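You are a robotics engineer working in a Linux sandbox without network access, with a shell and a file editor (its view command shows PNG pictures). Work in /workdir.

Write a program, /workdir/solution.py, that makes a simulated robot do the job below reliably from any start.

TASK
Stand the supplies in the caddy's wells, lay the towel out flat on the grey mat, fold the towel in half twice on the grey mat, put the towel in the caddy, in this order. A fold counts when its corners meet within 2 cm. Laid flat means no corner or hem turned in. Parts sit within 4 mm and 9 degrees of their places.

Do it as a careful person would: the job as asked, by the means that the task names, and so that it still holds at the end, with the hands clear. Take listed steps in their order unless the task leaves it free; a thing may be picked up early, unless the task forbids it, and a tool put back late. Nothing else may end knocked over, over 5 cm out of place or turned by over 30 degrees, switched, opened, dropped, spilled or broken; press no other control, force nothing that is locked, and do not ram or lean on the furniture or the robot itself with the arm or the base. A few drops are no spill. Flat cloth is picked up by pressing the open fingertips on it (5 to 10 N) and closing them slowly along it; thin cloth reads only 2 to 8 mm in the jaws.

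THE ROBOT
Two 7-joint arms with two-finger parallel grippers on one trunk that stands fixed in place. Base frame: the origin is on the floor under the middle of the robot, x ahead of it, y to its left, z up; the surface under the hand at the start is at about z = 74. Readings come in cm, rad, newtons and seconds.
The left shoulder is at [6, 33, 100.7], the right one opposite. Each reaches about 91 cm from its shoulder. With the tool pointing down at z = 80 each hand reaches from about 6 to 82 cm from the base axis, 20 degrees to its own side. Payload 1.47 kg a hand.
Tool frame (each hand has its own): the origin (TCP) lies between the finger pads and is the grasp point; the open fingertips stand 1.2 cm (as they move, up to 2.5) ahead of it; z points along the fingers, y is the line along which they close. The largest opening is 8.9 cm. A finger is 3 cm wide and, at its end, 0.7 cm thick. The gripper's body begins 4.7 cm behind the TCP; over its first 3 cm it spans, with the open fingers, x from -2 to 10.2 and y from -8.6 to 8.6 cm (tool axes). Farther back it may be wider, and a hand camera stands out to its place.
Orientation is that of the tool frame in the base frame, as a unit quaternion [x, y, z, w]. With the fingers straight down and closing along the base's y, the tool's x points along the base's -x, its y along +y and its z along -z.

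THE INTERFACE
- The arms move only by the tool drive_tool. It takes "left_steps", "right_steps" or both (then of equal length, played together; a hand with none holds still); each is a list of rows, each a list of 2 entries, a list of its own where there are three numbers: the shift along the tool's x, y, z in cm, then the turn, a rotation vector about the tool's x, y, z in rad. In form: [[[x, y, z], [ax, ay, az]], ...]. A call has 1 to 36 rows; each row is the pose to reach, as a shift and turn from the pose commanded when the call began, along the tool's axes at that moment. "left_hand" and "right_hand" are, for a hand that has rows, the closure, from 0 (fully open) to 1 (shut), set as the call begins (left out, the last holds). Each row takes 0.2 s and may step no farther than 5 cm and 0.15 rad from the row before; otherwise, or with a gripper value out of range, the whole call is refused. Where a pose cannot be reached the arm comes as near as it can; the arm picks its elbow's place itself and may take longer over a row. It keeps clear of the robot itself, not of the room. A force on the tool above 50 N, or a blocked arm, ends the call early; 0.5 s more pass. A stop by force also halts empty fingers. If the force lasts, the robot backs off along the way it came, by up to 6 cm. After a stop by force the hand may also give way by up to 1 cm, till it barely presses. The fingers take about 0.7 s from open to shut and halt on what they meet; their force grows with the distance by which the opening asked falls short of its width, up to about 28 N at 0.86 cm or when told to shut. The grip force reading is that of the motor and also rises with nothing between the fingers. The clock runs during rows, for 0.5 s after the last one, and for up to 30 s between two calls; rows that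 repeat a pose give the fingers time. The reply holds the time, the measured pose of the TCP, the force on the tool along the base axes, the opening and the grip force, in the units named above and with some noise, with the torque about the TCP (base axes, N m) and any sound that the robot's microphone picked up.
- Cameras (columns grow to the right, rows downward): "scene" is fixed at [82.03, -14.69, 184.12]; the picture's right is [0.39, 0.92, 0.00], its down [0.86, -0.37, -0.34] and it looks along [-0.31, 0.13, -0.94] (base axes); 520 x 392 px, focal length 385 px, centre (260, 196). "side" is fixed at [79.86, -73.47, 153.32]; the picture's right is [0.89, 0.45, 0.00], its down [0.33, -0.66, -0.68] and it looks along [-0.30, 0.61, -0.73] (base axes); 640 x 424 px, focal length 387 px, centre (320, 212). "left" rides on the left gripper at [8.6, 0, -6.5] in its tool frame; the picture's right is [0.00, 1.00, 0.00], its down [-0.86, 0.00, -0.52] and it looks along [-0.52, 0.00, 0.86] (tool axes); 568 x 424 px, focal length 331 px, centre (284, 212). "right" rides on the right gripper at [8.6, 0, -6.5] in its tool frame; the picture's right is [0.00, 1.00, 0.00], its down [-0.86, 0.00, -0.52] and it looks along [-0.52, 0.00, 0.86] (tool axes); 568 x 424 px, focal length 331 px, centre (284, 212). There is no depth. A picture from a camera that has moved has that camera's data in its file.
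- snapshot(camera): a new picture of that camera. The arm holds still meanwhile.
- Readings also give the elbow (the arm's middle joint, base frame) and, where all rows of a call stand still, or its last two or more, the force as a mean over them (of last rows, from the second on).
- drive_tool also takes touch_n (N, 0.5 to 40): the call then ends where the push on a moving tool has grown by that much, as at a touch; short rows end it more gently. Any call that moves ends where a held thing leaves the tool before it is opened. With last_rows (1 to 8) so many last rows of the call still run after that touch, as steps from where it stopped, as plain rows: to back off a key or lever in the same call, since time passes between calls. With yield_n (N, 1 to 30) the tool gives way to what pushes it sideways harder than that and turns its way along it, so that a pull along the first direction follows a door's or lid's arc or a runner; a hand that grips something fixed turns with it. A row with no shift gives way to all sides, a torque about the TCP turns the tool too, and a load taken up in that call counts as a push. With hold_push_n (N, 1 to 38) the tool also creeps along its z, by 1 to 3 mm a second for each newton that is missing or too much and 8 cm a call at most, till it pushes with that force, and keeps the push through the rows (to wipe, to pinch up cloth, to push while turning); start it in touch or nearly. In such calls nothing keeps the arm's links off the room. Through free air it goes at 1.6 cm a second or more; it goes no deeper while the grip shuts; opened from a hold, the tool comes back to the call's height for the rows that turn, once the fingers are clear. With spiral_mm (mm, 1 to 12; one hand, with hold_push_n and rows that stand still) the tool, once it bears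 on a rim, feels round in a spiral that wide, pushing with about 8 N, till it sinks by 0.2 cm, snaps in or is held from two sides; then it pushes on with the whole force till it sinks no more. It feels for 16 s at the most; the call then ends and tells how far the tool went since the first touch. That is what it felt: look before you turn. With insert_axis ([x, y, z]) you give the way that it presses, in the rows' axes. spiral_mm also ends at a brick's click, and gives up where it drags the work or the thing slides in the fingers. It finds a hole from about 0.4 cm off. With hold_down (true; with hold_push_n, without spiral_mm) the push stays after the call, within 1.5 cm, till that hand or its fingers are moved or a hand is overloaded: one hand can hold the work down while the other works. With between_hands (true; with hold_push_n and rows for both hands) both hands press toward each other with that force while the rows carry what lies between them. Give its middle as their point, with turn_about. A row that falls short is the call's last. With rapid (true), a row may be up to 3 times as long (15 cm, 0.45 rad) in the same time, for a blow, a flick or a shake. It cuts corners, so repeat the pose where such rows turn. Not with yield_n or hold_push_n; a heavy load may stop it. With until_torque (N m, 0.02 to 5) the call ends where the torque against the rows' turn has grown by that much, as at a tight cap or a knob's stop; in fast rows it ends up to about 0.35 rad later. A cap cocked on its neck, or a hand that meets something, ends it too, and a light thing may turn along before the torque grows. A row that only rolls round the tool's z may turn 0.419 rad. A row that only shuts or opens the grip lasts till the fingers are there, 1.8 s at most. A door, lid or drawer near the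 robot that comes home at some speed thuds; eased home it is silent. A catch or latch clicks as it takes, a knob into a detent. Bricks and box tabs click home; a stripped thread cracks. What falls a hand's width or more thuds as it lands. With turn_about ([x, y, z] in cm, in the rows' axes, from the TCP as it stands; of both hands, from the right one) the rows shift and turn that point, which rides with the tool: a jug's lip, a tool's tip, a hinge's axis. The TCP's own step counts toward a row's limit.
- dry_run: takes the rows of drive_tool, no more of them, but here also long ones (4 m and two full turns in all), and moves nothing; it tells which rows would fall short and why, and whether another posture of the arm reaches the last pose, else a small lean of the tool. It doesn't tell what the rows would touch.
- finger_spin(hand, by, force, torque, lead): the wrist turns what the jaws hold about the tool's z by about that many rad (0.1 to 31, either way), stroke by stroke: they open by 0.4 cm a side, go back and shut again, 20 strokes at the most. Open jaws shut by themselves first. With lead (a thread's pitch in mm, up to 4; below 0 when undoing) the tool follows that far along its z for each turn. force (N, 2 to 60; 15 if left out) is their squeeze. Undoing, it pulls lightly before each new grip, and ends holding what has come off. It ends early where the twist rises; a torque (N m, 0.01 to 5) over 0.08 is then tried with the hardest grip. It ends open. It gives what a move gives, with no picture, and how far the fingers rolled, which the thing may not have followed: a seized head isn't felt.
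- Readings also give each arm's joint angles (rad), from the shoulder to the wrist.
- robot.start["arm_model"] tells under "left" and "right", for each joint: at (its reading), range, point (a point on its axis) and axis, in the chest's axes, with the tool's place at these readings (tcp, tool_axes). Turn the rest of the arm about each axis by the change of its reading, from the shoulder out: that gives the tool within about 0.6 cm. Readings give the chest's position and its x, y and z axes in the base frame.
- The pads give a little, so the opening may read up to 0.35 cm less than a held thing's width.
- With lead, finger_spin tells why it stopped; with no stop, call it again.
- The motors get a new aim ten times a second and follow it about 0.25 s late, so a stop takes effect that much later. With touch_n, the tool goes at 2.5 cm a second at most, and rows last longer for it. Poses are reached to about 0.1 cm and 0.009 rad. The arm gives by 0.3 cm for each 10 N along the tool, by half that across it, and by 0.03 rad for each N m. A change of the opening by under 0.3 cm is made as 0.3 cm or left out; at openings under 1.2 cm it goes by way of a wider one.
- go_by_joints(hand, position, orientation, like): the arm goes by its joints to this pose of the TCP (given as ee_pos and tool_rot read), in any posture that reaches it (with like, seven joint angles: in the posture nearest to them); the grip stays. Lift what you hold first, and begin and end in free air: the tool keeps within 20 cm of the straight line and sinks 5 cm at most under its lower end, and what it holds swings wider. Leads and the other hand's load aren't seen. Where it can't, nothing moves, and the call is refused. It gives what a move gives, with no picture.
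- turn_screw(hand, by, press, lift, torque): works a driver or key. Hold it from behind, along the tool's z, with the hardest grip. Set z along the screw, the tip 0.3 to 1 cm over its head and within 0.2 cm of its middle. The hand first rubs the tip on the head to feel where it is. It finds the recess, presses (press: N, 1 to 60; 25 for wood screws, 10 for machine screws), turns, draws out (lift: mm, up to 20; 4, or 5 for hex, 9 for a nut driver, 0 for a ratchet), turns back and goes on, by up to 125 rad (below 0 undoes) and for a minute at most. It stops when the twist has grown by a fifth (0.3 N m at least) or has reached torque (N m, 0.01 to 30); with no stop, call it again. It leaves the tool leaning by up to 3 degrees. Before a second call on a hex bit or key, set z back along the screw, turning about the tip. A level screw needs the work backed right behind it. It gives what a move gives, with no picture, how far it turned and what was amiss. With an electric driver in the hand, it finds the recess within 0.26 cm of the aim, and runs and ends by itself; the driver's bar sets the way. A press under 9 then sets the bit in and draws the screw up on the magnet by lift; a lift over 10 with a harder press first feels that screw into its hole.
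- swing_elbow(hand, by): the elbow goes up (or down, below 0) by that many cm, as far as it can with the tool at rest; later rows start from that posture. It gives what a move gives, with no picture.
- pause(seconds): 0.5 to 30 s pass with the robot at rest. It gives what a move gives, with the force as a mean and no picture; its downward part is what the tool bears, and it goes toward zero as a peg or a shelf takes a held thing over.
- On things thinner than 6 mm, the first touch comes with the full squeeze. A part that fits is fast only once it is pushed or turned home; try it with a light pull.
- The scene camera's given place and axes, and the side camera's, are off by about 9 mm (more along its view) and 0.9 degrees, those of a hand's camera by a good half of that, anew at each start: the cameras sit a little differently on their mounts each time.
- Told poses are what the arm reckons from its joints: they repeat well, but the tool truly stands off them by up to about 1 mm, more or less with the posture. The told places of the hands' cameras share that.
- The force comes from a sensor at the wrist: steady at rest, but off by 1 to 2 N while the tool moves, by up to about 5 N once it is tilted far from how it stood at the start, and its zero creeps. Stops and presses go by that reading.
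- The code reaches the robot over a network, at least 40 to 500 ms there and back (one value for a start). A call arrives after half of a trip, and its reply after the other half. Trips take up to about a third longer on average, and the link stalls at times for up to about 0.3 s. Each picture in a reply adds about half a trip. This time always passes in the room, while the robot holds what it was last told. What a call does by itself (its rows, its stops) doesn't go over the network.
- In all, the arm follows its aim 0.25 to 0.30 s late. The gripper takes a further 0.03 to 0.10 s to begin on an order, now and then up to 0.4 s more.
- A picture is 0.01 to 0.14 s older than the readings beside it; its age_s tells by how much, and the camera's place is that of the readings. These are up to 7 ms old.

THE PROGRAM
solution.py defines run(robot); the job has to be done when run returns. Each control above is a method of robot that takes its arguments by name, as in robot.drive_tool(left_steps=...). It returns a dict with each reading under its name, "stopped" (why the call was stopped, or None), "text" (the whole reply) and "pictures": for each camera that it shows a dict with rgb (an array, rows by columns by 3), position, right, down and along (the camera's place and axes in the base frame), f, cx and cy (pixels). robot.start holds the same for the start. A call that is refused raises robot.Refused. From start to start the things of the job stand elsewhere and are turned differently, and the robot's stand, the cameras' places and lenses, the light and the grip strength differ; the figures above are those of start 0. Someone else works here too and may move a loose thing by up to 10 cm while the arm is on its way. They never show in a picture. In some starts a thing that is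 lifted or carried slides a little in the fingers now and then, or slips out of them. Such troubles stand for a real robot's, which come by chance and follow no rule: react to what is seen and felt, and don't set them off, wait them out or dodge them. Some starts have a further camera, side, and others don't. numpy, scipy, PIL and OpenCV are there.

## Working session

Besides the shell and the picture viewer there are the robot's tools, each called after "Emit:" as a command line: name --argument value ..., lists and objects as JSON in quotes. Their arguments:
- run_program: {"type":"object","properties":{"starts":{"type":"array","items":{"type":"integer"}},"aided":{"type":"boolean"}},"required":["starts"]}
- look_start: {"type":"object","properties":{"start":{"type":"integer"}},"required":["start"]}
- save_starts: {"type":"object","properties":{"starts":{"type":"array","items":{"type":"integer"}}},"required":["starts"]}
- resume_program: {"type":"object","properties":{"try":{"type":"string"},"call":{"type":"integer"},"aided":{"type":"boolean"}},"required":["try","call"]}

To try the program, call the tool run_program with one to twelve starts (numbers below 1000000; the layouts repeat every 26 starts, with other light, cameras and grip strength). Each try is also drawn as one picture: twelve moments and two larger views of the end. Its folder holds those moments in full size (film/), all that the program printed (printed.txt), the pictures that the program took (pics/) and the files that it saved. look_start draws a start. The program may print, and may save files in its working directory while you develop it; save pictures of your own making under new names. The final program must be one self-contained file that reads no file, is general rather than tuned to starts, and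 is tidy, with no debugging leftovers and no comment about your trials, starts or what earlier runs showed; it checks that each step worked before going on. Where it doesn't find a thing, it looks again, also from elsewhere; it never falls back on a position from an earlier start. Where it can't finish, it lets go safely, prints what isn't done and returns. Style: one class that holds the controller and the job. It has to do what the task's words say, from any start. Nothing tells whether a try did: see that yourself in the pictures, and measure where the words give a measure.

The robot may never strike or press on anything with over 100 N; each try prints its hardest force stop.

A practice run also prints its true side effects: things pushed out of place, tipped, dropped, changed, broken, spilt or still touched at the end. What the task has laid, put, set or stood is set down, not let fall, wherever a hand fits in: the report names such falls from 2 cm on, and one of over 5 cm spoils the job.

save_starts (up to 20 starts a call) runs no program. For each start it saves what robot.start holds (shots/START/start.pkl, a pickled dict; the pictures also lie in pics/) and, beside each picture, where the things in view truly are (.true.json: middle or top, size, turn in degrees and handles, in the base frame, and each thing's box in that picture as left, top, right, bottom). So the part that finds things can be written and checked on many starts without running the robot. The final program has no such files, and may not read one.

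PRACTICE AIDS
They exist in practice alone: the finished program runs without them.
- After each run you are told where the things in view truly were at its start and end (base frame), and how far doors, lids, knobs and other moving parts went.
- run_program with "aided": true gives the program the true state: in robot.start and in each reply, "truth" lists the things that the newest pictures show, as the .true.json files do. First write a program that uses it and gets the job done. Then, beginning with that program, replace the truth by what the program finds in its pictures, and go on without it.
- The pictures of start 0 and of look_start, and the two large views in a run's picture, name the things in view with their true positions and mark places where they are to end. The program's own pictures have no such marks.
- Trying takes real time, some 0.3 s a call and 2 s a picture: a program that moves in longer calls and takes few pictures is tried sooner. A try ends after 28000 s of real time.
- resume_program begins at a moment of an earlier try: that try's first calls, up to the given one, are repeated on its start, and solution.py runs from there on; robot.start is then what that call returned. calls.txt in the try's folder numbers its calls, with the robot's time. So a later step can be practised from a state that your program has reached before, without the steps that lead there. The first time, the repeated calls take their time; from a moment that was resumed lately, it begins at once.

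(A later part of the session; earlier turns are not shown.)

```bash
cd /workdir && ls && ls src dev && cat mk.sh && wc -l src/*.py dev/*.py && cat src/a_head.py src/b_move.py
```

```text
__pycache__
dev
mk.sh
pics
runs
shots
show.py
solution.py
src
start0
tools.py
v
dev:
base0.py
base1.py
base2.py
base3.py
base4.py
base5.py
cal.py
cal2.py
cal3.py
faces.py
ftip.py
ftip2.py
hooks.py
run_sup.py
stats.py
sup0.py
t1.py
t2.py
t3.py
t4.py

src:
a_head.py
b_move.py
c_see.py
d_supplies.py
cat src/*.py > solution.py; [ -n "$1" ] && cat dev/hooks.py dev/$1.py >> solution.py; python3 -m py_compile solution.py && wc -l solution.py
   144 src/a_head.py
   147 src/b_move.py
   128 src/c_see.py
   308 src/d_supplies.py
    54 dev/base0.py
   141 dev/base1.py
   194 dev/base2.py
   167 dev/base3.py
   194 dev/base4.py
   236 dev/base5.py
    43 dev/cal.py
    12 dev/cal2.py
    32 dev/cal3.py
    30 dev/faces.py
    15 dev/ftip.py
    23 dev/ftip2.py
    59 dev/hooks.py
     7 dev/run_sup.py
    31 dev/stats.py
    48 dev/sup0.py
    27 dev/t1.py
    17 dev/t2.py
    27 dev/t3.py
    26 dev/t4.py
  2110 total
"""Stands the supplies in the caddy's wells, then spreads, folds and stows the towel.

Lengths are in cm, and heights count from the table top. A hand's pose is the vector
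[x, y, z, yaw, lean x, lean y] of its shut fingertips; a thing's pose is the place of its
middle and its rotation matrix.
"""
from types import SimpleNamespace as Record

import cv2
import numpy as np
from scipy.spatial.transform import Rotation

TABLE = np.array([0, 0, 74.0])
TIP = 2.45          # the shut fingertips stand this far ahead of the TCP
WIDE = 8.9          # largest opening
HANDS = ("left", "right")
SHOULDER = {"left": np.array([6, 33, 26.7]), "right": np.array([6, -33, 26.7])}
DOWN = np.diag([-1.0, 1.0, -1.0])
UP = np.array([0, 0, 1.0, 0, 0, 0])
SPAN = 63.0         # the wrist stays this near to the shoulder
CARRY = 10.2        # a carried thing clears the tallest supply


def norm(v):
    return np.linalg.norm(v, axis=-1)


def unit(v):
    return v / norm(v)[..., None]


def heading(a):
    return np.stack([np.cos(a), np.sin(a)], -1)


def angle(v):
    return np.arctan2(v[1], v[0])


def across(v):
    return np.array([-v[1], v[0]])


def wrap(a, period=2 * np.pi):
    return (a + period / 2) % period - period / 2


def ramp(x, low, high):
    return np.clip((x - low) / (high - low), 0, 1)


def turn(vector):
    return Rotation.from_rotvec(vector).as_matrix()


def spin(yaw):
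    return turn(np.multiply.outer(yaw, [0, 0, 1.0]))


def attitude(yaw, lean=(0, 0)):
    """The tool's axes for a yaw and a lean, which points where the fingers point."""
    return turn([lean[1], -lean[0], 0]) @ spin(yaw) @ DOWN


def spot(xy, z, yaw, lean=(0, 0)):
    return np.r_[xy[:2], z, yaw, lean]


def box(xs, ys, zs):
    return np.array([[x, y, z] for x in xs for y in ys for z in zs], float)


def barrel(*rings):
    around = heading(np.arange(20) * np.pi / 10)
    return np.array([[*(r * u), z] for r, z in rings for u in around])


def shape(middle, parts, **more):
    """A thing as convex parts (colour, weight, points), about a middle at that height.

    A part with a negative weight lacks the colour; such marks tell the top from the foot.
    """
    parts = [(colour, weight, points - [0, 0, middle]) for colour, weight, points in parts]
    hull = np.vstack([points for _, _, points in parts])
    return Record(parts=parts, hull=hull, middle=middle, radius=norm(hull).max(), **more)


# Hue from and to (degrees), and the saturations between which a pixel begins to count.
COLOURS = {
    "red": (-30, 15, 0.2, 0.4), "orange": (17, 41, 0.27, 0.47), "yellow": (39, 66, 0.2, 0.36),
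    "green": (115, 160, 0.16, 0.28), "blue": (205, 260, 0.24, 0.4),
}

# In the order of placing: the flat ones need room beside their wells, the oiler is tallest.
# well: its place along the caddy; sides: equal ways to stand in it; grip: the fingertips' height.
SUPPLIES = {
    "spares case": shape(2.3, [
        ("red", 1, box((-2.42, 2.42), (-1.08, 1.08), (0, 4.55))),
        *[("red", -0.1, box((-0.35, 0.35), (y,), (3.1, 4.0))) for y in (-1.1, 1.1)],
    ], size=(5.0, 2.2, 4.6), well=0, sides=2, grip=2.2),
    "cell tester": shape(3.2, [
        ("dark", 1, box((-1.93, 1.93), (-0.63, 0.63), (0, 6.3))),
        *[("dark", -0.1, box((-1.45, 1.45), (y,), (4.25, 5.6))) for y in (-0.65, 0.65)],
    ], size=(4.0, 1.3, 6.4), well=10, sides=2, grip=3.0),
    "receiver battery": shape(2.8, [
        ("blue", 1, box((-1.44, 1.44), (-1.44, 1.44), (0.1, 5.55))),
        *[("blue", -0.1, barrel((0.45, 5.6)) + [x, x, 0]) for x in (-0.7, 0.7)],
    ], size=(3.0, 3.0, 5.6), well=-10, sides=4, grip=2.7),
    "grease pot": shape(2.35, [
        ("green", 1, barrel((1.9, 3.85), (1.9, 4.65))),
        ("green", -0.4, barrel((1.85, 0), (1.85, 3.8))),
    ], size=(3.9, 3.9, 4.7), well=5, sides=12, grip=2.6),
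    "shaft oiler": shape(2.8, [
        ("yellow", 0.5, barrel((1.29, 4.5), (1.29, 5.0), (0.7, 5.6))),
        ("yellow", 0.3, barrel((1.25, 0), (1.25, 1.5))),
        ("red", 0.5, barrel((0.64, 5.8), (0.64, 6.7), (0.19, 8.15))),
    ], size=(2.6, 2.6, 8.2), well=-5, sides=12, grip=2.7),
}
CADDY = shape(0, [("orange", 0.7, box((-12.5, 12.5), (-13.75, 6.85), (0, 3))),
                  ("orange", 0.7, box((-12.5, 12.5), (6.85, 13.75), (0, 0.4)))])
CADDY_FLOOR = 0.4
WELLS_Y, BIN_Y = 10.3, -3.45    # the row of wells and the middle of the bin, across the caddy
MAT = shape(0, [("grey", 1, box((-24.5, 24.5), (-22, 22), (0,)))])
FINGERS = shape(0, [("dark", 0.7, np.array(
    [[1.55, 4.75, -1.12], [-1.45, 4.75, -1.12], [-1.45, 5.17, -1.12], [-1.45, 5.17, 0.4],
     [1.55, 4.45, -0.93], [1.55, 4.45, 0.9], [-1.45, 4.45, -0.93]]) * [1, side, 1]) for side in (-1, 1)])

# The ways in which a fit may vary a pose: rows of a shift and a turn.
ON_TABLE = np.eye(6)[[0, 1, 5]]
ANY_WAY = np.eye(6)
RESTS = turn(np.pi / 2 * np.array([[0, 0, 0], [1, 0, 0], [0, 1, 0], [2, 0, 0]]))
COMPASS = heading(np.arange(40) * np.pi / 20 + 0.01).T


class Job:
    def __init__(self, robot):
        self.robot = robot
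        self.now = dict(robot.start)
        self.random = np.random.default_rng(0)
        self.mounts = {}
        self.caddy = self.mat = None
        self.places = {}
        self.parked = set()

    # ---------------------------------------------------------------- moving

    def tcp(self, hand):
        return self.now[hand + "_ee_pos"] - TABLE

    def axes(self, hand):
        return Rotation.from_quat(self.now[hand + "_tool_rot"]).as_matrix()

    def opening(self, hand):
        return self.now[hand + "_opening"]

    @staticmethod
    def bearing(hand, xy):
        return angle(xy[:2] - SHOULDER[hand][:2])

    @staticmethod
    def nearer(xy):
        return "left" if xy[1] > 0 else "right"

    def easy(self, hand, xy, yaw, period=2 * np.pi):
        """The equivalent yaw that twists the wrist least."""
        middle = self.bearing(hand, xy) + np.pi
        return middle + wrap(yaw - middle, period)

    def pose(self, hand):
        axes = self.axes(hand)
        lean = heading(angle(axes[:, 2])) * np.arccos(np.clip(-axes[2, 2], -1, 1))
        yaw = angle((axes.T @ attitude(0, lean))[:, 0])
        twist = self.now[hand + "_joint angles"][6] * (1 if hand == "left" else -1)
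        near = self.bearing(hand, self.tcp(hand)) + np.pi + twist
        return np.r_[self.tcp(hand) + TIP * axes[:, 2], near + wrap(yaw - near), lean]

    @staticmethod
    def span(hand, tip, leans):
        """How far the wrist is from the shoulder at these leans, with a margin for leaning."""
        size = np.maximum(norm(leans), 1e-6)[..., None]
        along = np.concatenate([leans * np.sin(size) / size, -np.cos(size)], -1)
        flange = tip - (24.7 + TIP) * along - SHOULDER[hand]
        axial = (flange * along).sum(-1)
        return np.hypot(axial, norm(flange - axial[..., None] * along) - 7.6) + 2 * size[..., 0]

    def reach(self, hand, pose, toward=None):
        """The pose, leaning as much further as the arm needs to get there."""
        toward = heading(self.bearing(hand, pose)) if toward is None else toward
        leans = pose[4:] + np.outer(np.linspace(0, 1.5, 151), toward)
        return np.r_[pose[:4], leans[np.argmin(np.maximum(self.span(hand, pose[:3], leans), SPAN))]]

    def drive(self, steps, opening=None, **options):
        for hand, rows in steps.items():
            options[hand + "_steps"] = rows
            if opening is not None:
                options[hand + "_hand"] = float(np.clip(1 - opening / WIDE, 0, 1))
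        self.now.update(self.robot.drive_tool(**options))
        return not self.now["stopped"]

    def move(self, ways, step=4.5, settle=0, **options):
        """Leads hands through their poses together; tells whether they all got there."""
        start, rows = np.array([self.pose(hand) for hand in ways]), []
        for goal in map(np.array, zip(*ways.values())):
            shares = np.linspace(0, 1, int(norm(goal - start).max() / 2) + 5)[1:]
            line = np.array([start] + [[self.reach(*pair) for pair in zip(ways, start + (goal - start) * share)]
                                       for share in shares])
            change = np.diff(line, axis=0)
            swing = norm(change[..., 3:]) + 0.4 * abs(change[..., 3]) * norm(line[1:, :, 4:]).clip(0, 1)
            effort = np.r_[0, np.cumsum(np.maximum(norm(change[..., :3]) / step, swing / 0.135).max(1) + 1e-6)]
            times = np.linspace(0, effort[-1], int(np.ceil(effort[-1])) + 1)[1:]
            columns = [np.interp(times, effort, column) for column in line.reshape(len(line), -1).T]
            rows += list(np.stack(columns, 1).reshape(len(times), -1, 6))
            start = line[-1]
        rows += rows[-1:] * settle
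        for first in range(0, len(rows), 36):
            part, steps = np.array(rows[first:first + 36]), {}
            for hand, poses in zip(ways, part.swapaxes(0, 1)):
                tcp, back = self.tcp(hand), self.axes(hand).T
                turns = [attitude(pose[3], pose[4:]) for pose in poses]
                steps[hand] = [[(back @ (pose[:3] - TIP * axes[:, 2] - tcp)).tolist(),
                                Rotation.from_matrix(back @ axes).as_rotvec().tolist()]
                               for pose, axes in zip(poses, turns)]
            finished = self.drive(steps, **options)
            miss = np.array([self.pose(hand) for hand in ways]) - part[-1]
            if not finished or norm(miss[:, :3]).max() > 1.5 or abs(wrap(miss[:, 3:])).max() > 0.15:
                return False
        return True

    def go(self, hand, *poses, **options):
        return self.move({hand: poses}, **options)

    def hold(self, hands, rows, opening=None, **options):
        return self.drive({hand: [[[0, 0, 0], [0, 0, 0]]] * rows for hand in hands}, opening, **options)

    def rise(self, hand, height, **options):
        pose = self.pose(hand)
        return pose[2] > height - 0.5 or self.go(hand, pose + UP * (height - pose[2]), **options)

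    def go_by_joints(self, hand, pose):
        """Takes the hand through free air to a pose, with the arm in its natural posture."""
        side, bearing = (1 if hand == "left" else -1), self.bearing(hand, pose)
        axes = attitude(pose[3], pose[4:])
        like = [-side * bearing, -0.3, 0, 2.0, 0, 1.2, side * (pose[3] - bearing - np.pi)]
        try:
            self.now.update(self.robot.go_by_joints(
                hand=hand, position=(pose[:3] - TIP * axes[:, 2] + TABLE).tolist(),
                orientation=Rotation.from_matrix(axes).as_quat().tolist(), like=[float(q) for q in like]))
        except self.robot.Refused:
            return False
        return norm(self.pose(hand)[:3] - pose[:3]) < 1.5

    def park(self, hand):
        if hand not in self.parked:
            xy = np.array([25, 57 if hand == "left" else -57])
            pose = spot(xy, 36, self.bearing(hand, xy) + np.pi)
            self.rise(hand, 30)
            if not self.go_by_joints(hand, pose):
                self.go(hand, pose)
            self.parked.add(hand)

    def use(self, hand):
        """Gives the table to this hand alone."""
        self.park("left" if hand == "right" else "right")
        self.parked.discard(hand)

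    def travel(self, hand, pose, height=12.0, **options):
        """Goes up, over and down to a pose."""
        here = self.pose(hand)
        over = pose + UP * max(height - pose[2], 0)
        way = [here + UP * (over[2] - here[2])] if here[2] < over[2] else []
        if self.go(hand, *way, over, pose, settle=2, **options):
            return True
        if self.now["stopped"]:
            return False
        self.rise(hand, 22)
        return (self.go_by_joints(hand, self.reach(hand, pose + UP * max(22 - pose[2], 0)))
                and self.go(hand, pose, settle=2, **options))

    def look(self, hand, xy, distance, twist=0.0, lean=0.0):
        """A picture of a place on the table from that far, the hand being open and empty."""
        bearing = self.bearing(hand, xy)
        for size in np.arange(lean, 1.3, 0.05):
            axes = attitude(bearing + np.pi + twist, heading(bearing) * size)
            tip = np.r_[xy[:2], 0] - axes @ (distance * np.array([-0.41, 0, 0.91]) + [8.6, 0, -6.5 - TIP])
            tip[2] = max(tip[2], 0.5 * distance)
            if self.span(hand, tip, heading(bearing) * size) < SPAN:
                break
        self.parked.discard(hand)
        self.travel(hand, np.r_[tip, bearing + np.pi + twist, heading(bearing) * size], opening=WIDE)
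        return self.picture(hand)
```

```bash
cd /workdir && cat src/c_see.py src/d_supplies.py
```

```text
    # ---------------------------------------------------------------- seeing

    def develop(self, shot, position, axes):
        """A picture, balanced on its bright neutral pixels, with its camera's pose."""
        rgb = cv2.GaussianBlur(shot["rgb"].astype(np.float32) / 255, (0, 0), 0.8)
        some = rgb[::4, ::4].reshape(-1, 3)
        some = some[np.ptp(some, axis=1) <= np.maximum(0.25 * some.max(1), 0.02)]
        white = np.median(some[some.sum(1) >= np.percentile(some.sum(1), 60)], 0)
        lens = np.array([[shot["f"], 0, shot["cx"]], [0, shot["f"], shot["cy"]], [0, 0, 1]])
        return Record(rgb=rgb / white, position=position, lens=lens @ axes.T, likeness={},
                      hidden=np.zeros(rgb.shape[:2], bool))

    def picture(self, camera):
        shot = self.robot.snapshot(camera=camera)["pictures"][camera]
        if camera not in HANDS:
            axes = np.column_stack([shot["right"], shot["down"], shot["along"]])
            return self.develop(shot, shot["position"] - TABLE, axes)
        return self.hand_picture(camera, shot, self.tcp(camera), self.axes(camera))

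    def hand_picture(self, hand, shot, tcp, axes):
        offset, camera = self.mounts[hand]
        pic = self.develop(shot, tcp + axes @ offset, axes @ camera)
        tips = self.pixels(pic, tcp + box((-1.5, 1.5), (-4.3, 4.3), (1.2,)) @ axes.T - pic.position)
        top, left, right = int(tips[2:, 1].min()), int(tips[0, 0]), int(tips[1, 0])
        pic.hidden[top:, :left] = pic.hidden[top:, right:] = True
        return pic

    @staticmethod
    def pixels(pic, rays):
        uvw = rays @ pic.lens.T
        return (uvw[..., :2] / np.maximum(uvw[..., 2:], 1e-3)).astype(np.float32)

    @staticmethod
    def ground(pic, uv, z):
        """Where the rays of these pixels meet the height z."""
        rays = np.c_[uv, np.ones(len(uv))] @ np.linalg.inv(pic.lens).T
        return (pic.position + rays * ((pic.position[2] - z) / np.maximum(-rays[:, 2], 1e-3))[:, None])[:, :2]

    @staticmethod
    def likeness(pic, colour):
        """How much each pixel has that colour, from 0 to 1; not a number behind the fingers."""
        if colour not in pic.likeness:
            hue, saturation, value = cv2.split(cv2.cvtColor(pic.rgb.astype(np.float32), cv2.COLOR_RGB2HSV))
            if colour == "dark":
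                like = ramp(value, 0.72, 0.25) * ramp(saturation * value, 0.2, 0.12)
            elif colour == "grey":
                like = ramp(pic.rgb[..., 0], 1.05, 0.6) * ramp(saturation, 0.3, 0.2)
            else:
                first, last, pale, full = COLOURS[colour]
                off = abs(wrap(hue - (first + last) / 2, 360)) - (last - first) / 2
                like = ramp(off, 3, -3) * ramp(saturation, pale, full)
            pic.likeness[colour] = np.where(pic.hidden, np.nan, like).astype(np.float32)
        return pic.likeness[colour]

    def match(self, thing, pics, places, turns, margin):
        """Scores poses by the step in colour across the outlines that they would have."""
        steps = (np.arange(3 + int(thing.radius)) + 0.5)[:, None] / (3 + int(thing.radius))
        score = 0
        for pic in pics:
            for colour, weight, points in thing.parts:
                rays = places[:, None] + points @ turns.swapaxes(1, 2) - pic.position
                depth = np.maximum(-rays[..., 2:], 0.1)
                plan = rays[..., :2] / depth
                ring = np.take_along_axis(plan, (plan @ COMPASS).argmax(1)[..., None], 1)
                sides = np.roll(ring, -1, 1) - ring
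                length = norm(sides)
                pose, k = np.nonzero(length)
                out = sides[pose, k, ::-1] * [1, -1] / length[pose, k, None]
                out *= np.maximum(margin / depth.mean(1), 0.004)[pose]
                on = ring[pose, k, None] + sides[pose, k, None] * steps
                inner, outer = (self.sample(pic, colour, on + s * out[:, None]) for s in (-1, 1))
                share = length[pose, k] / length.sum(1)[pose]
                score += weight * np.bincount(pose, share * np.nan_to_num(inner - outer).mean(1), len(places))
        return score / len(pics)

    def sample(self, pic, colour, plan):
        uv = self.pixels(pic, np.insert(plan, 2, -1, -1))
        flat = np.resize(uv, (uv.size // 2000 + 1, 1000, 2))
        values = cv2.remap(self.likeness(pic, colour), flat, None, cv2.INTER_LINEAR, borderValue=np.nan)
        return values.ravel()[:uv.size // 2].reshape(uv.shape[:-1])

    def fit(self, thing, pics, places, turns, spread, free=ON_TABLE):
        """The best pose near the given ones, by random trials that narrow step by step."""
        places, turns = np.reshape(places, (-1, 3)), np.reshape(turns, (-1, 3, 3))
        best = np.argsort(-self.match(thing, pics, places, turns, spread))[:64]
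        places, turns = places[best], turns[best]
        for size in np.geomspace(spread, 0.015, 6 * len(free)):
            count = len(places)
            change = self.random.normal(0, size, (count, max(16, 80 * len(free) // count), len(free))) @ free
            change[:, 0] = 0
            tries = change.shape[1]
            change = change.reshape(-1, 6)
            places = places.repeat(tries, 0) + change[:, :3]
            turns = turn(change[:, 3:] / thing.radius) @ turns.repeat(tries, 0)
            score = self.match(thing, pics, places, turns, max(size, 0.12)).reshape(count, tries)
            best = (np.arange(count) * tries + score.argmax(1))[np.argsort(-score.max(1))[:(count + 1) // 2]]
            places, turns = places[best], turns[best]
        score = self.match(thing, pics, places[:1], turns[:1], 0.25)[0]
        return Record(place=places[0], turn=turns[0], score=score)

    def locate(self, thing, pics, near, radius, rest=np.eye(3), floor=lambda xy: 0):
        """Fits a thing, resting that way, to the patches of its colour within a circle."""
        colour, _, points = thing.parts[0]
        heights = (points - (thing.hull @ rest[2]).min() * rest[2]) @ rest[2]
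        found = [near[:2]]
        for pic in pics:
            uv = np.argwhere(self.likeness(pic, colour) > 0.4)[:, ::-1]
            xy = self.ground(pic, uv, self.random.uniform(heights.min(), heights.max(), len(uv)))
            found.append(xy[norm(xy - near[:2]) < radius])
        xy = self.random.choice(np.vstack(found), 3000)
        turns = spin(self.random.uniform(0, 2 * np.pi, len(xy))) @ rest
        xy = xy - (turns @ points.mean(0))[:, :2]
        places = np.c_[xy, np.zeros(len(xy)) + floor(xy) - (thing.hull @ rest[2]).min()]
        return self.fit(thing, pics, places, turns, 0.2 * thing.radius)

    def set_mount(self, hand, shots):
        """Corrects the place of a hand's camera by where its open fingertips show."""
        shot, axes = self.robot.start["pictures"][hand], self.robot.start[hand + "_tool_rot"]
        axes = Rotation.from_quat(axes).as_matrix().T
        offset = axes @ (shot["position"] - np.array(self.robot.start[hand + "_ee_pos"]))
        camera = axes @ np.column_stack([shot["right"], shot["down"], shot["along"]])
        pics = [self.develop(shot, DOWN @ offset, DOWN @ camera) for shot in shots]
        free = np.vstack([np.eye(6)[:3], np.r_[0, 0, 0, 0.2 * unit(DOWN @ offset)]])
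        found = self.fit(FINGERS, pics, self.random.normal(0, 0.5, (500, 3)), [np.eye(3)] * 500, 0.4, free)
        back = DOWN @ found.turn.T
        self.mounts[hand] = back @ (DOWN @ offset - found.place), back @ DOWN @ camera
        return found.score

    # ---------------------------------------------------------------- getting to know the table

    def prepare(self):
        for hand in HANDS:
            self.park(hand)
            shots = [self.robot.start["pictures"][hand]]
            for twist in (0, 1.3, -2.6):
                self.go(hand, self.pose(hand) + [0, 0, 0, twist, 0, 0], opening=WIDE)
                shots.append(self.robot.snapshot(camera=hand)["pictures"][hand])
            self.set_mount(hand, shots)
            self.go(hand, self.pose(hand) + [0, 0, 0, 1.3, 0, 0])

    def search(self, thing, enough):
        """Finds the caddy or the mat: from the scene camera, else along the table; then from near."""
        for y in (None, 15, -15, 45, -45):
            xy = np.array([48, y or 0])
            if y is not None:
                self.use(self.nearer(xy))
            pic = self.picture("scene") if y is None else self.look(self.nearer(xy), xy, 55, lean=0.3)
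            guess = self.locate(thing, [pic], xy, 90)
            if guess.score > enough / 2 and 25 < guess.place[0] < 75:
                hand = self.nearer(guess.place)
                self.use(hand)
                pics = [self.look(hand, guess.place, 22 + thing.radius, twist) for twist in (-1.3, 1.3)]
                found = max((self.fit(thing, pics, guess.place, spin(k * np.pi / 2) @ guess.turn, 2.0)
                             for k in range(4)), key=lambda found: found.score)
                if found.score > enough:
                    return found
        return None

    def find_caddy(self):
        self.caddy = self.search(CADDY, 0.45)
        if self.caddy is None:
            raise RuntimeError("the caddy was not found")

    def in_caddy(self, x, y, z=0.0):
        return self.caddy.place + self.caddy.turn @ [x, y, z]

    def floor(self, xy):
        inside = abs((xy - self.caddy.place[:2]) @ self.caddy.turn[:2, :2]) < [12.5, 13.75]
        return CADDY_FLOOR * inside.all(-1)

    # ---------------------------------------------------------------- the supplies

    def well(self, name):
        thing = SUPPLIES[name]
        return Record(place=self.in_caddy(thing.well, WELLS_Y, CADDY_FLOOR + thing.middle),
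                      turn=self.caddy.turn @ spin(np.pi / 2))

    def is_seated(self, name, found):
        return norm(found.place - self.well(name).place) < 0.6 and found.turn[2, 2] > 0.97

    def is_in_bin(self, found):
        return norm(found.place[:2] - self.in_caddy(0, BIN_Y)[:2]) < 5

    def list_supplies(self):
        """Looks over the table beside and beyond the wells for supplies that stand there."""
        pics = []
        for x, y, twist in ((-4, 18, 0.4), (14, 20, -0.5), (28, 12, 0.4)):
            xy = self.in_caddy(x, y)
            self.use(self.nearer(xy))
            pics.append(self.look(self.nearer(xy), xy, 44, twist, 0.15))
        for name, thing in SUPPLIES.items():
            found = self.locate(thing, pics, self.in_caddy(14, 12), 35, floor=self.floor)
            if found.score > 0.15:
                self.places[name] = found

    def rest_fit(self, thing, pics, near, radius):
        """The best fit among all the ways in which a thing can rest on the table."""
        return max((self.locate(thing, pics, near, radius, rest, self.floor) for rest in RESTS),
                   key=lambda found: found.score)

    def examine(self, name, xy):
        """Looks at a supply from three sides to tell how it stands or lies."""
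        thing, hand = SUPPLIES[name], self.nearer(xy)
        self.use(hand)
        distance = 26 if self.floor(xy[:2]) else 40
        pics = [self.look(hand, xy, distance, twist) for twist in (-2.0, 0, 2.0)]
        found = self.rest_fit(thing, pics, xy, 6)
        middle = thing.parts[0][2].mean(0)
        turns = Rotation.random(4000, self.random).as_matrix()
        places = found.place + found.turn @ middle - turns @ middle + self.random.normal([0, 0, 0.7], 0.9, (4000, 3))
        propped = self.fit(thing, pics, places, turns, 0.7, ANY_WAY)
        free = ANY_WAY if propped.score > found.score + 0.12 else ON_TABLE
        found = propped if free is ANY_WAY else found
        if abs(found.turn[2, 2]) < 0.9 or free is ANY_WAY:
            other = found.turn @ turn([np.pi, 0, 0])
            flipped = self.fit(thing, pics, found.place + (found.turn - other) @ middle, other, 0.3, free)
            found = max(found, flipped, key=lambda found: found.score)
        return found

    def hunt(self, name):
        """Finds a supply that is not where it was last seen, wherever and however it lies."""
        last = self.places.pop(name, self.well(name)).place
        spots = sorted((self.in_caddy(x, y) for x in (0, 25, 42) for y in (-32, -5, 22)), key=lambda xy: norm(xy - last))
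        doubts = []
        for xy in [last, *spots]:
            self.use(self.nearer(xy))
            guess = self.rest_fit(SUPPLIES[name], [self.look(self.nearer(xy), xy, 46, lean=0.3)], xy, 30)
            if guess.score > 0.3 and all(norm(guess.place - seen.place) > 4 for seen in doubts):
                doubts.append(self.examine(name, guess.place))
                if doubts[-1].score > 0.6:
                    break
        found = max(doubts, key=lambda found: found.score, default=None)
        if found is None or found.score < 0.35:
            raise RuntimeError(f"the {name} was not found")
        self.places[name] = found

    def clutter(self, name):
        """Points on the caddy and on the other supplies, which the hand has to miss."""
        xs, ys = np.arange(-12.5, 13), np.linspace(-13.75, 6.85, 21)
        points = np.vstack([box(xs, ys[[0, -1]], (3,)), box(xs[[0, -1]], ys, (3,)), box(xs, (8.5, 12), (2,))])
        points = [self.caddy.place + points @ self.caddy.turn.T]
        for other, found in self.places.items():
            if other != name:
                hull = SUPPLIES[other].hull
                hull = np.vstack([hull, (hull[:, None] + hull).reshape(-1, 3)[::1 + len(hull) // 4] / 2])
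                points.append(found.place + hull @ found.turn.T)
        return np.vstack(points)

    def strain(self, hand, pose, opening, clutter):
        """How awkward a pose is: near clutter or the table, leaning, twisted or hard to reach."""
        axes = attitude(pose[3], pose[4:])
        x, y, z = ((clutter - pose[:3]) @ axes).T
        y = abs(y) - opening / 2
        fingers = np.max([abs(x) - 1.6, -y, 0.9 * (y - 0.8 + 0.48 * z), z], 0)
        body = np.max([-3.5 - x, x - 10.5, y - 4.5, z + 7], 0)
        camera = pose[:3] + axes @ [10.2, 0, -7.2]
        gap = min(np.minimum(fingers, body).min(), camera[2] - 1.5)
        outward = (camera - self.caddy.place) @ self.caddy.turn[:, 1]
        twist = abs(pose[3] - self.bearing(hand, pose) - np.pi)
        span, lean = self.span(hand, pose[:3], pose[4:]), norm(pose[4:])
        return (3 * max(0.7 - gap, 0) + 0.1 * max(outward - 28, 0) + lean + 20 * max(lean - 1.1, 0)
                + 0.15 * twist + 5 * max(twist - 2.3, 0) + max(span - SPAN, 0) + 0.3 * max(24 - span, 0))

    def grips(self, name, found):
        """Ways to take a supply: the closing line's yaw, the width, and the tilt seen along it."""
        thing, axis = SUPPLIES[name], found.turn[:, 2]
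        if thing.sides > 4 and abs(axis[2]) < 0.985:
            lines = [(angle(axis), thing.size[0])]
        elif thing.sides > 4:
            lines = [(k * np.pi / 6, thing.size[0]) for k in range(6)]
        else:
            level = abs(found.turn[2, :2]).min() + 0.15
            lines = [(angle(found.turn[:, k]) + np.pi / 2, thing.size[k]) for k in (0, 1) if abs(found.turn[2, k]) < level]
        return [(yaw + half, width, np.arctan2(axis[:2] @ heading(yaw + half), axis[2]))
                for yaw, width in lines for half in (0, np.pi)]

    def goals(self, name, found, yaw, tilt):
        """Where a supply so gripped may go next: (price, place, the hand's yaw, its new tilt).

        One that stands goes to its well. One that has fallen is laid in the bin, where a
        leaning hand has room to take it and stand it up.
        """
        thing, square = SUPPLIES[name], angle(self.caddy.turn[:, 0]) + np.pi / 2
        if found.turn[2, 2] > 0.985:
            first = square + (yaw - angle(found.turn[:, 0]) if thing.sides <= 4 else 0)
            return [(0, None, first + k * 2 * np.pi / thing.sides, 0) for k in range(thing.sides)]
        side = np.sign(tilt)
        return [*[(0, self.in_caddy(0, BIN_Y - 2), square + k * np.pi / 6, 0) for k in range(12)],
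                (4, self.in_caddy(0, BIN_Y), square + (np.pi if side > 0 else 0), side * np.pi / 2),
                (8, self.in_caddy(0, BIN_Y), square, side * np.pi)]

    def plan(self, name, found):
        """The easiest pair of a grip on a supply and a place to put it."""
        thing, clutter, plans = SUPPLIES[name], self.clutter(name), []
        stands = found.turn[2, 2] > 0.985
        foot = found.place[2] + (thing.hull @ found.turn[2]).min()
        for hand in HANDS:
            for yaw, width, tilt in self.grips(name, found):
                yaw = self.easy(hand, found.place, yaw)
                ahead = -heading(yaw)
                outward = ahead * np.sign(ahead @ heading(self.bearing(hand, found.place)))
                for lean in (0, 1.05) if self.is_in_bin(found) and not stands else (0,):
                    grip = self.reach(hand, spot(found.place, foot + 3.5, yaw, ahead * lean), outward)
                    axes = attitude(yaw, grip[4:])
                    grip[:3] = found.place + axes[:, 2] * 0.6
                    grip[2] = max(grip[2], foot + (thing.grip if stands else 0.3) + 1.5 * abs(axes[2, 0]))
                    cost = (self.strain(hand, grip, width + 2, clutter) + 0.3 * (hand in self.parked)
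                            + 0.8 * (width > thing.size[1]))
                    for price, xy, new_yaw, new_tilt in self.goals(name, found, yaw, tilt):
                        plan = Record(hand=hand, grip=grip, width=width, xy=xy, lean=grip[4:] @ ahead - tilt + new_tilt,
                                      yaw=new_yaw - angle(self.caddy.turn[:, 0]),
                                      place=axes.T @ (found.place - grip[:3]), turn=axes.T @ found.turn)
                        plan.cost = cost + price + self.strain(hand, self.put_pose(name, plan), width + 1, clutter)
                        plans.append(plan)
        return min(plans, key=lambda plan: plan.cost)

    def put_pose(self, name, plan):
        """The hand's pose at which the thing it holds rests at its goal."""
        xy = self.well(name).place if plan.xy is None else plan.xy
        yaw = self.easy(plan.hand, xy, plan.yaw + angle(self.caddy.turn[:, 0]))
        lean = -heading(yaw) * plan.lean
        axes = attitude(yaw, lean)
        z = CADDY_FLOOR - (SUPPLIES[name].hull @ (axes @ plan.turn)[2]).min()
        return np.r_[np.r_[xy[:2], z] - axes @ plan.place, yaw, lean]

    def pick(self, name):
        """Takes a supply where it was last seen; gives the plan it was taken by, or None."""
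        thing, found = SUPPLIES[name], self.places[name]
        plan = self.plan(name, found)
        hand, top = plan.hand, found.place[2] + (thing.hull @ found.turn[2]).max()
        self.use(hand)
        twist = plan.grip[3] - self.bearing(hand, plan.grip) - np.pi
        pics = [self.look(hand, found.place, 25, twist - np.copysign(0.9, twist))]
        seen = self.fit(thing, pics, found.place, found.turn, 0.8)
        if seen.score < 0.3:
            return None
        plan = self.plan(name, seen)
        if plan.hand != hand:
            hand = plan.hand
            self.use(hand)
        hover = plan.grip + UP * (top + 1.3 + 1.5 * np.sin(norm(plan.grip[4:])) - plan.grip[2])
        if not self.travel(hand, hover, opening=plan.width + 2):
            return None
        pics.append(self.picture(hand))
        found = self.places[name] = self.fit(thing, pics, seen.place, seen.turn, 0.3)
        if self.match(thing, pics[1:], found.place[None], found.turn[None], 0.3)[0] < 0.25:
            return None
        twist = wrap(angle((found.turn @ seen.turn.T)[:, 0])) if thing.sides <= 4 or found.turn[2, 2] < 0.985 else 0
        grip = spot(plan.grip[:2] + (found.place - seen.place)[:2], plan.grip[2], plan.grip[3] + twist,
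                    spin(twist)[:2, :2] @ plan.grip[4:])
        self.go(hand, grip + UP * (hover[2] - grip[2]), grip, step=1.0, settle=1, touch_n=4)
        short = self.pose(hand)[2] - grip[2]
        if short > 1:
            return None
        plan.place -= self.axes(hand)[2] * short
        self.hold([hand], 2, plan.width - 0.3)
        self.hold([hand], 2, 0)
        return plan if self.holds(plan) else None

    def holds(self, plan):
        return abs(self.opening(plan.hand) - plan.width) < 0.45

    def bring(self, name, plan, height, pics):
        """Brings the held supply that high over its goal, and looks how it and the caddy sit."""
        hand, put = plan.hand, self.put_pose(name, plan)
        there = self.travel(hand, put + UP * height, put[2] + (height if pics else CARRY), step=3.5)
        axes, tip = self.axes(hand), self.pose(hand)[:3]
        if self.holds(plan):
            self.places[name].place[:2] = tip[:2]
        if not there or not self.holds(plan):
            return False
        pics.append(self.picture(hand))
        slides = np.outer(np.arange(0, 3, 0.2), [0, 0, -1])
        held = self.fit(SUPPLIES[name], pics[-1:], tip + axes @ plan.place + slides,
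                        [axes @ plan.turn] * len(slides), 0.2, np.eye(6)[[2]])
        if held.score > 0.3:
            plan.place = axes.T @ (held.place - tip)
        caddy = self.fit(CADDY, pics, self.caddy.place, self.caddy.turn, 0.5)
        if caddy.score < 0.13:
            caddy = self.locate(CADDY, pics[-1:], self.caddy.place, 25)
        self.caddy = caddy
        return True

    def put(self, name, plan):
        """Sets the held supply down at its goal; tells whether it came to rest there."""
        hand = plan.hand
        for _ in range(3):
            pics = []
            if not (self.bring(name, plan, CARRY - 1, pics) and self.bring(name, plan, 3.6, pics)):
                return False
            put = self.put_pose(name, plan)
            self.go(hand, *[put + UP * 2.6] * 3, put - UP * 0.7, step=0.35, touch_n=2.5)
            if plan.xy is None and self.pose(hand)[2] > put[2] + 0.7:
                self.hold([hand], 2, hold_push_n=8, spiral_mm=5, insert_axis=(-self.axes(hand)[2]).tolist())
            if plan.xy is not None or self.pose(hand)[2] < put[2] + 0.7:
                self.hold([hand], 2, plan.width + 1)
                self.go(hand, self.pose(hand) + UP * 3, self.pose(hand) + UP * 10, step=2.5, settle=2)
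                return True
        plan.xy = self.in_caddy(0, BIN_Y)
        self.put(name, plan)
        return False

    def looks_seated(self, name, pic):
        well = self.well(name)
        found = self.fit(SUPPLIES[name], [pic], well.place, well.turn, 0.2, np.eye(6)[:2])
        return found.score > 0.3 and self.is_seated(name, found)

    def stand_supply(self, name):
        for _ in range(9):
            if name not in self.places:
                self.hunt(name)
            if self.is_seated(name, self.places[name]):
                return
            plan = self.pick(name)
            if plan and self.put(name, plan) and plan.xy is None and self.looks_seated(name, self.picture(plan.hand)):
                self.places[name] = self.well(name)
                return
            self.let_go()
            self.hunt(name)
        raise RuntimeError(f"the {name} does not stand in its well")

    def stand_supplies(self):
        self.find_caddy()
        self.list_supplies()
        for name in SUPPLIES:
            self.stand_supply(name)

    def let_go(self):
        """Sets down what a hand may still hold, opens it and lifts it clear."""
        for hand in HANDS:
            if hand not in self.parked:
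                if self.now[hand + "_grip_force"] > 5 and self.opening(hand) > 0.14:
                    self.go(hand, self.pose(hand) * (1 - UP) + UP, step=1.0, touch_n=3)
                self.hold([hand], 2, min(self.opening(hand) + 2, WIDE))
                self.rise(hand, 14, step=3)
```

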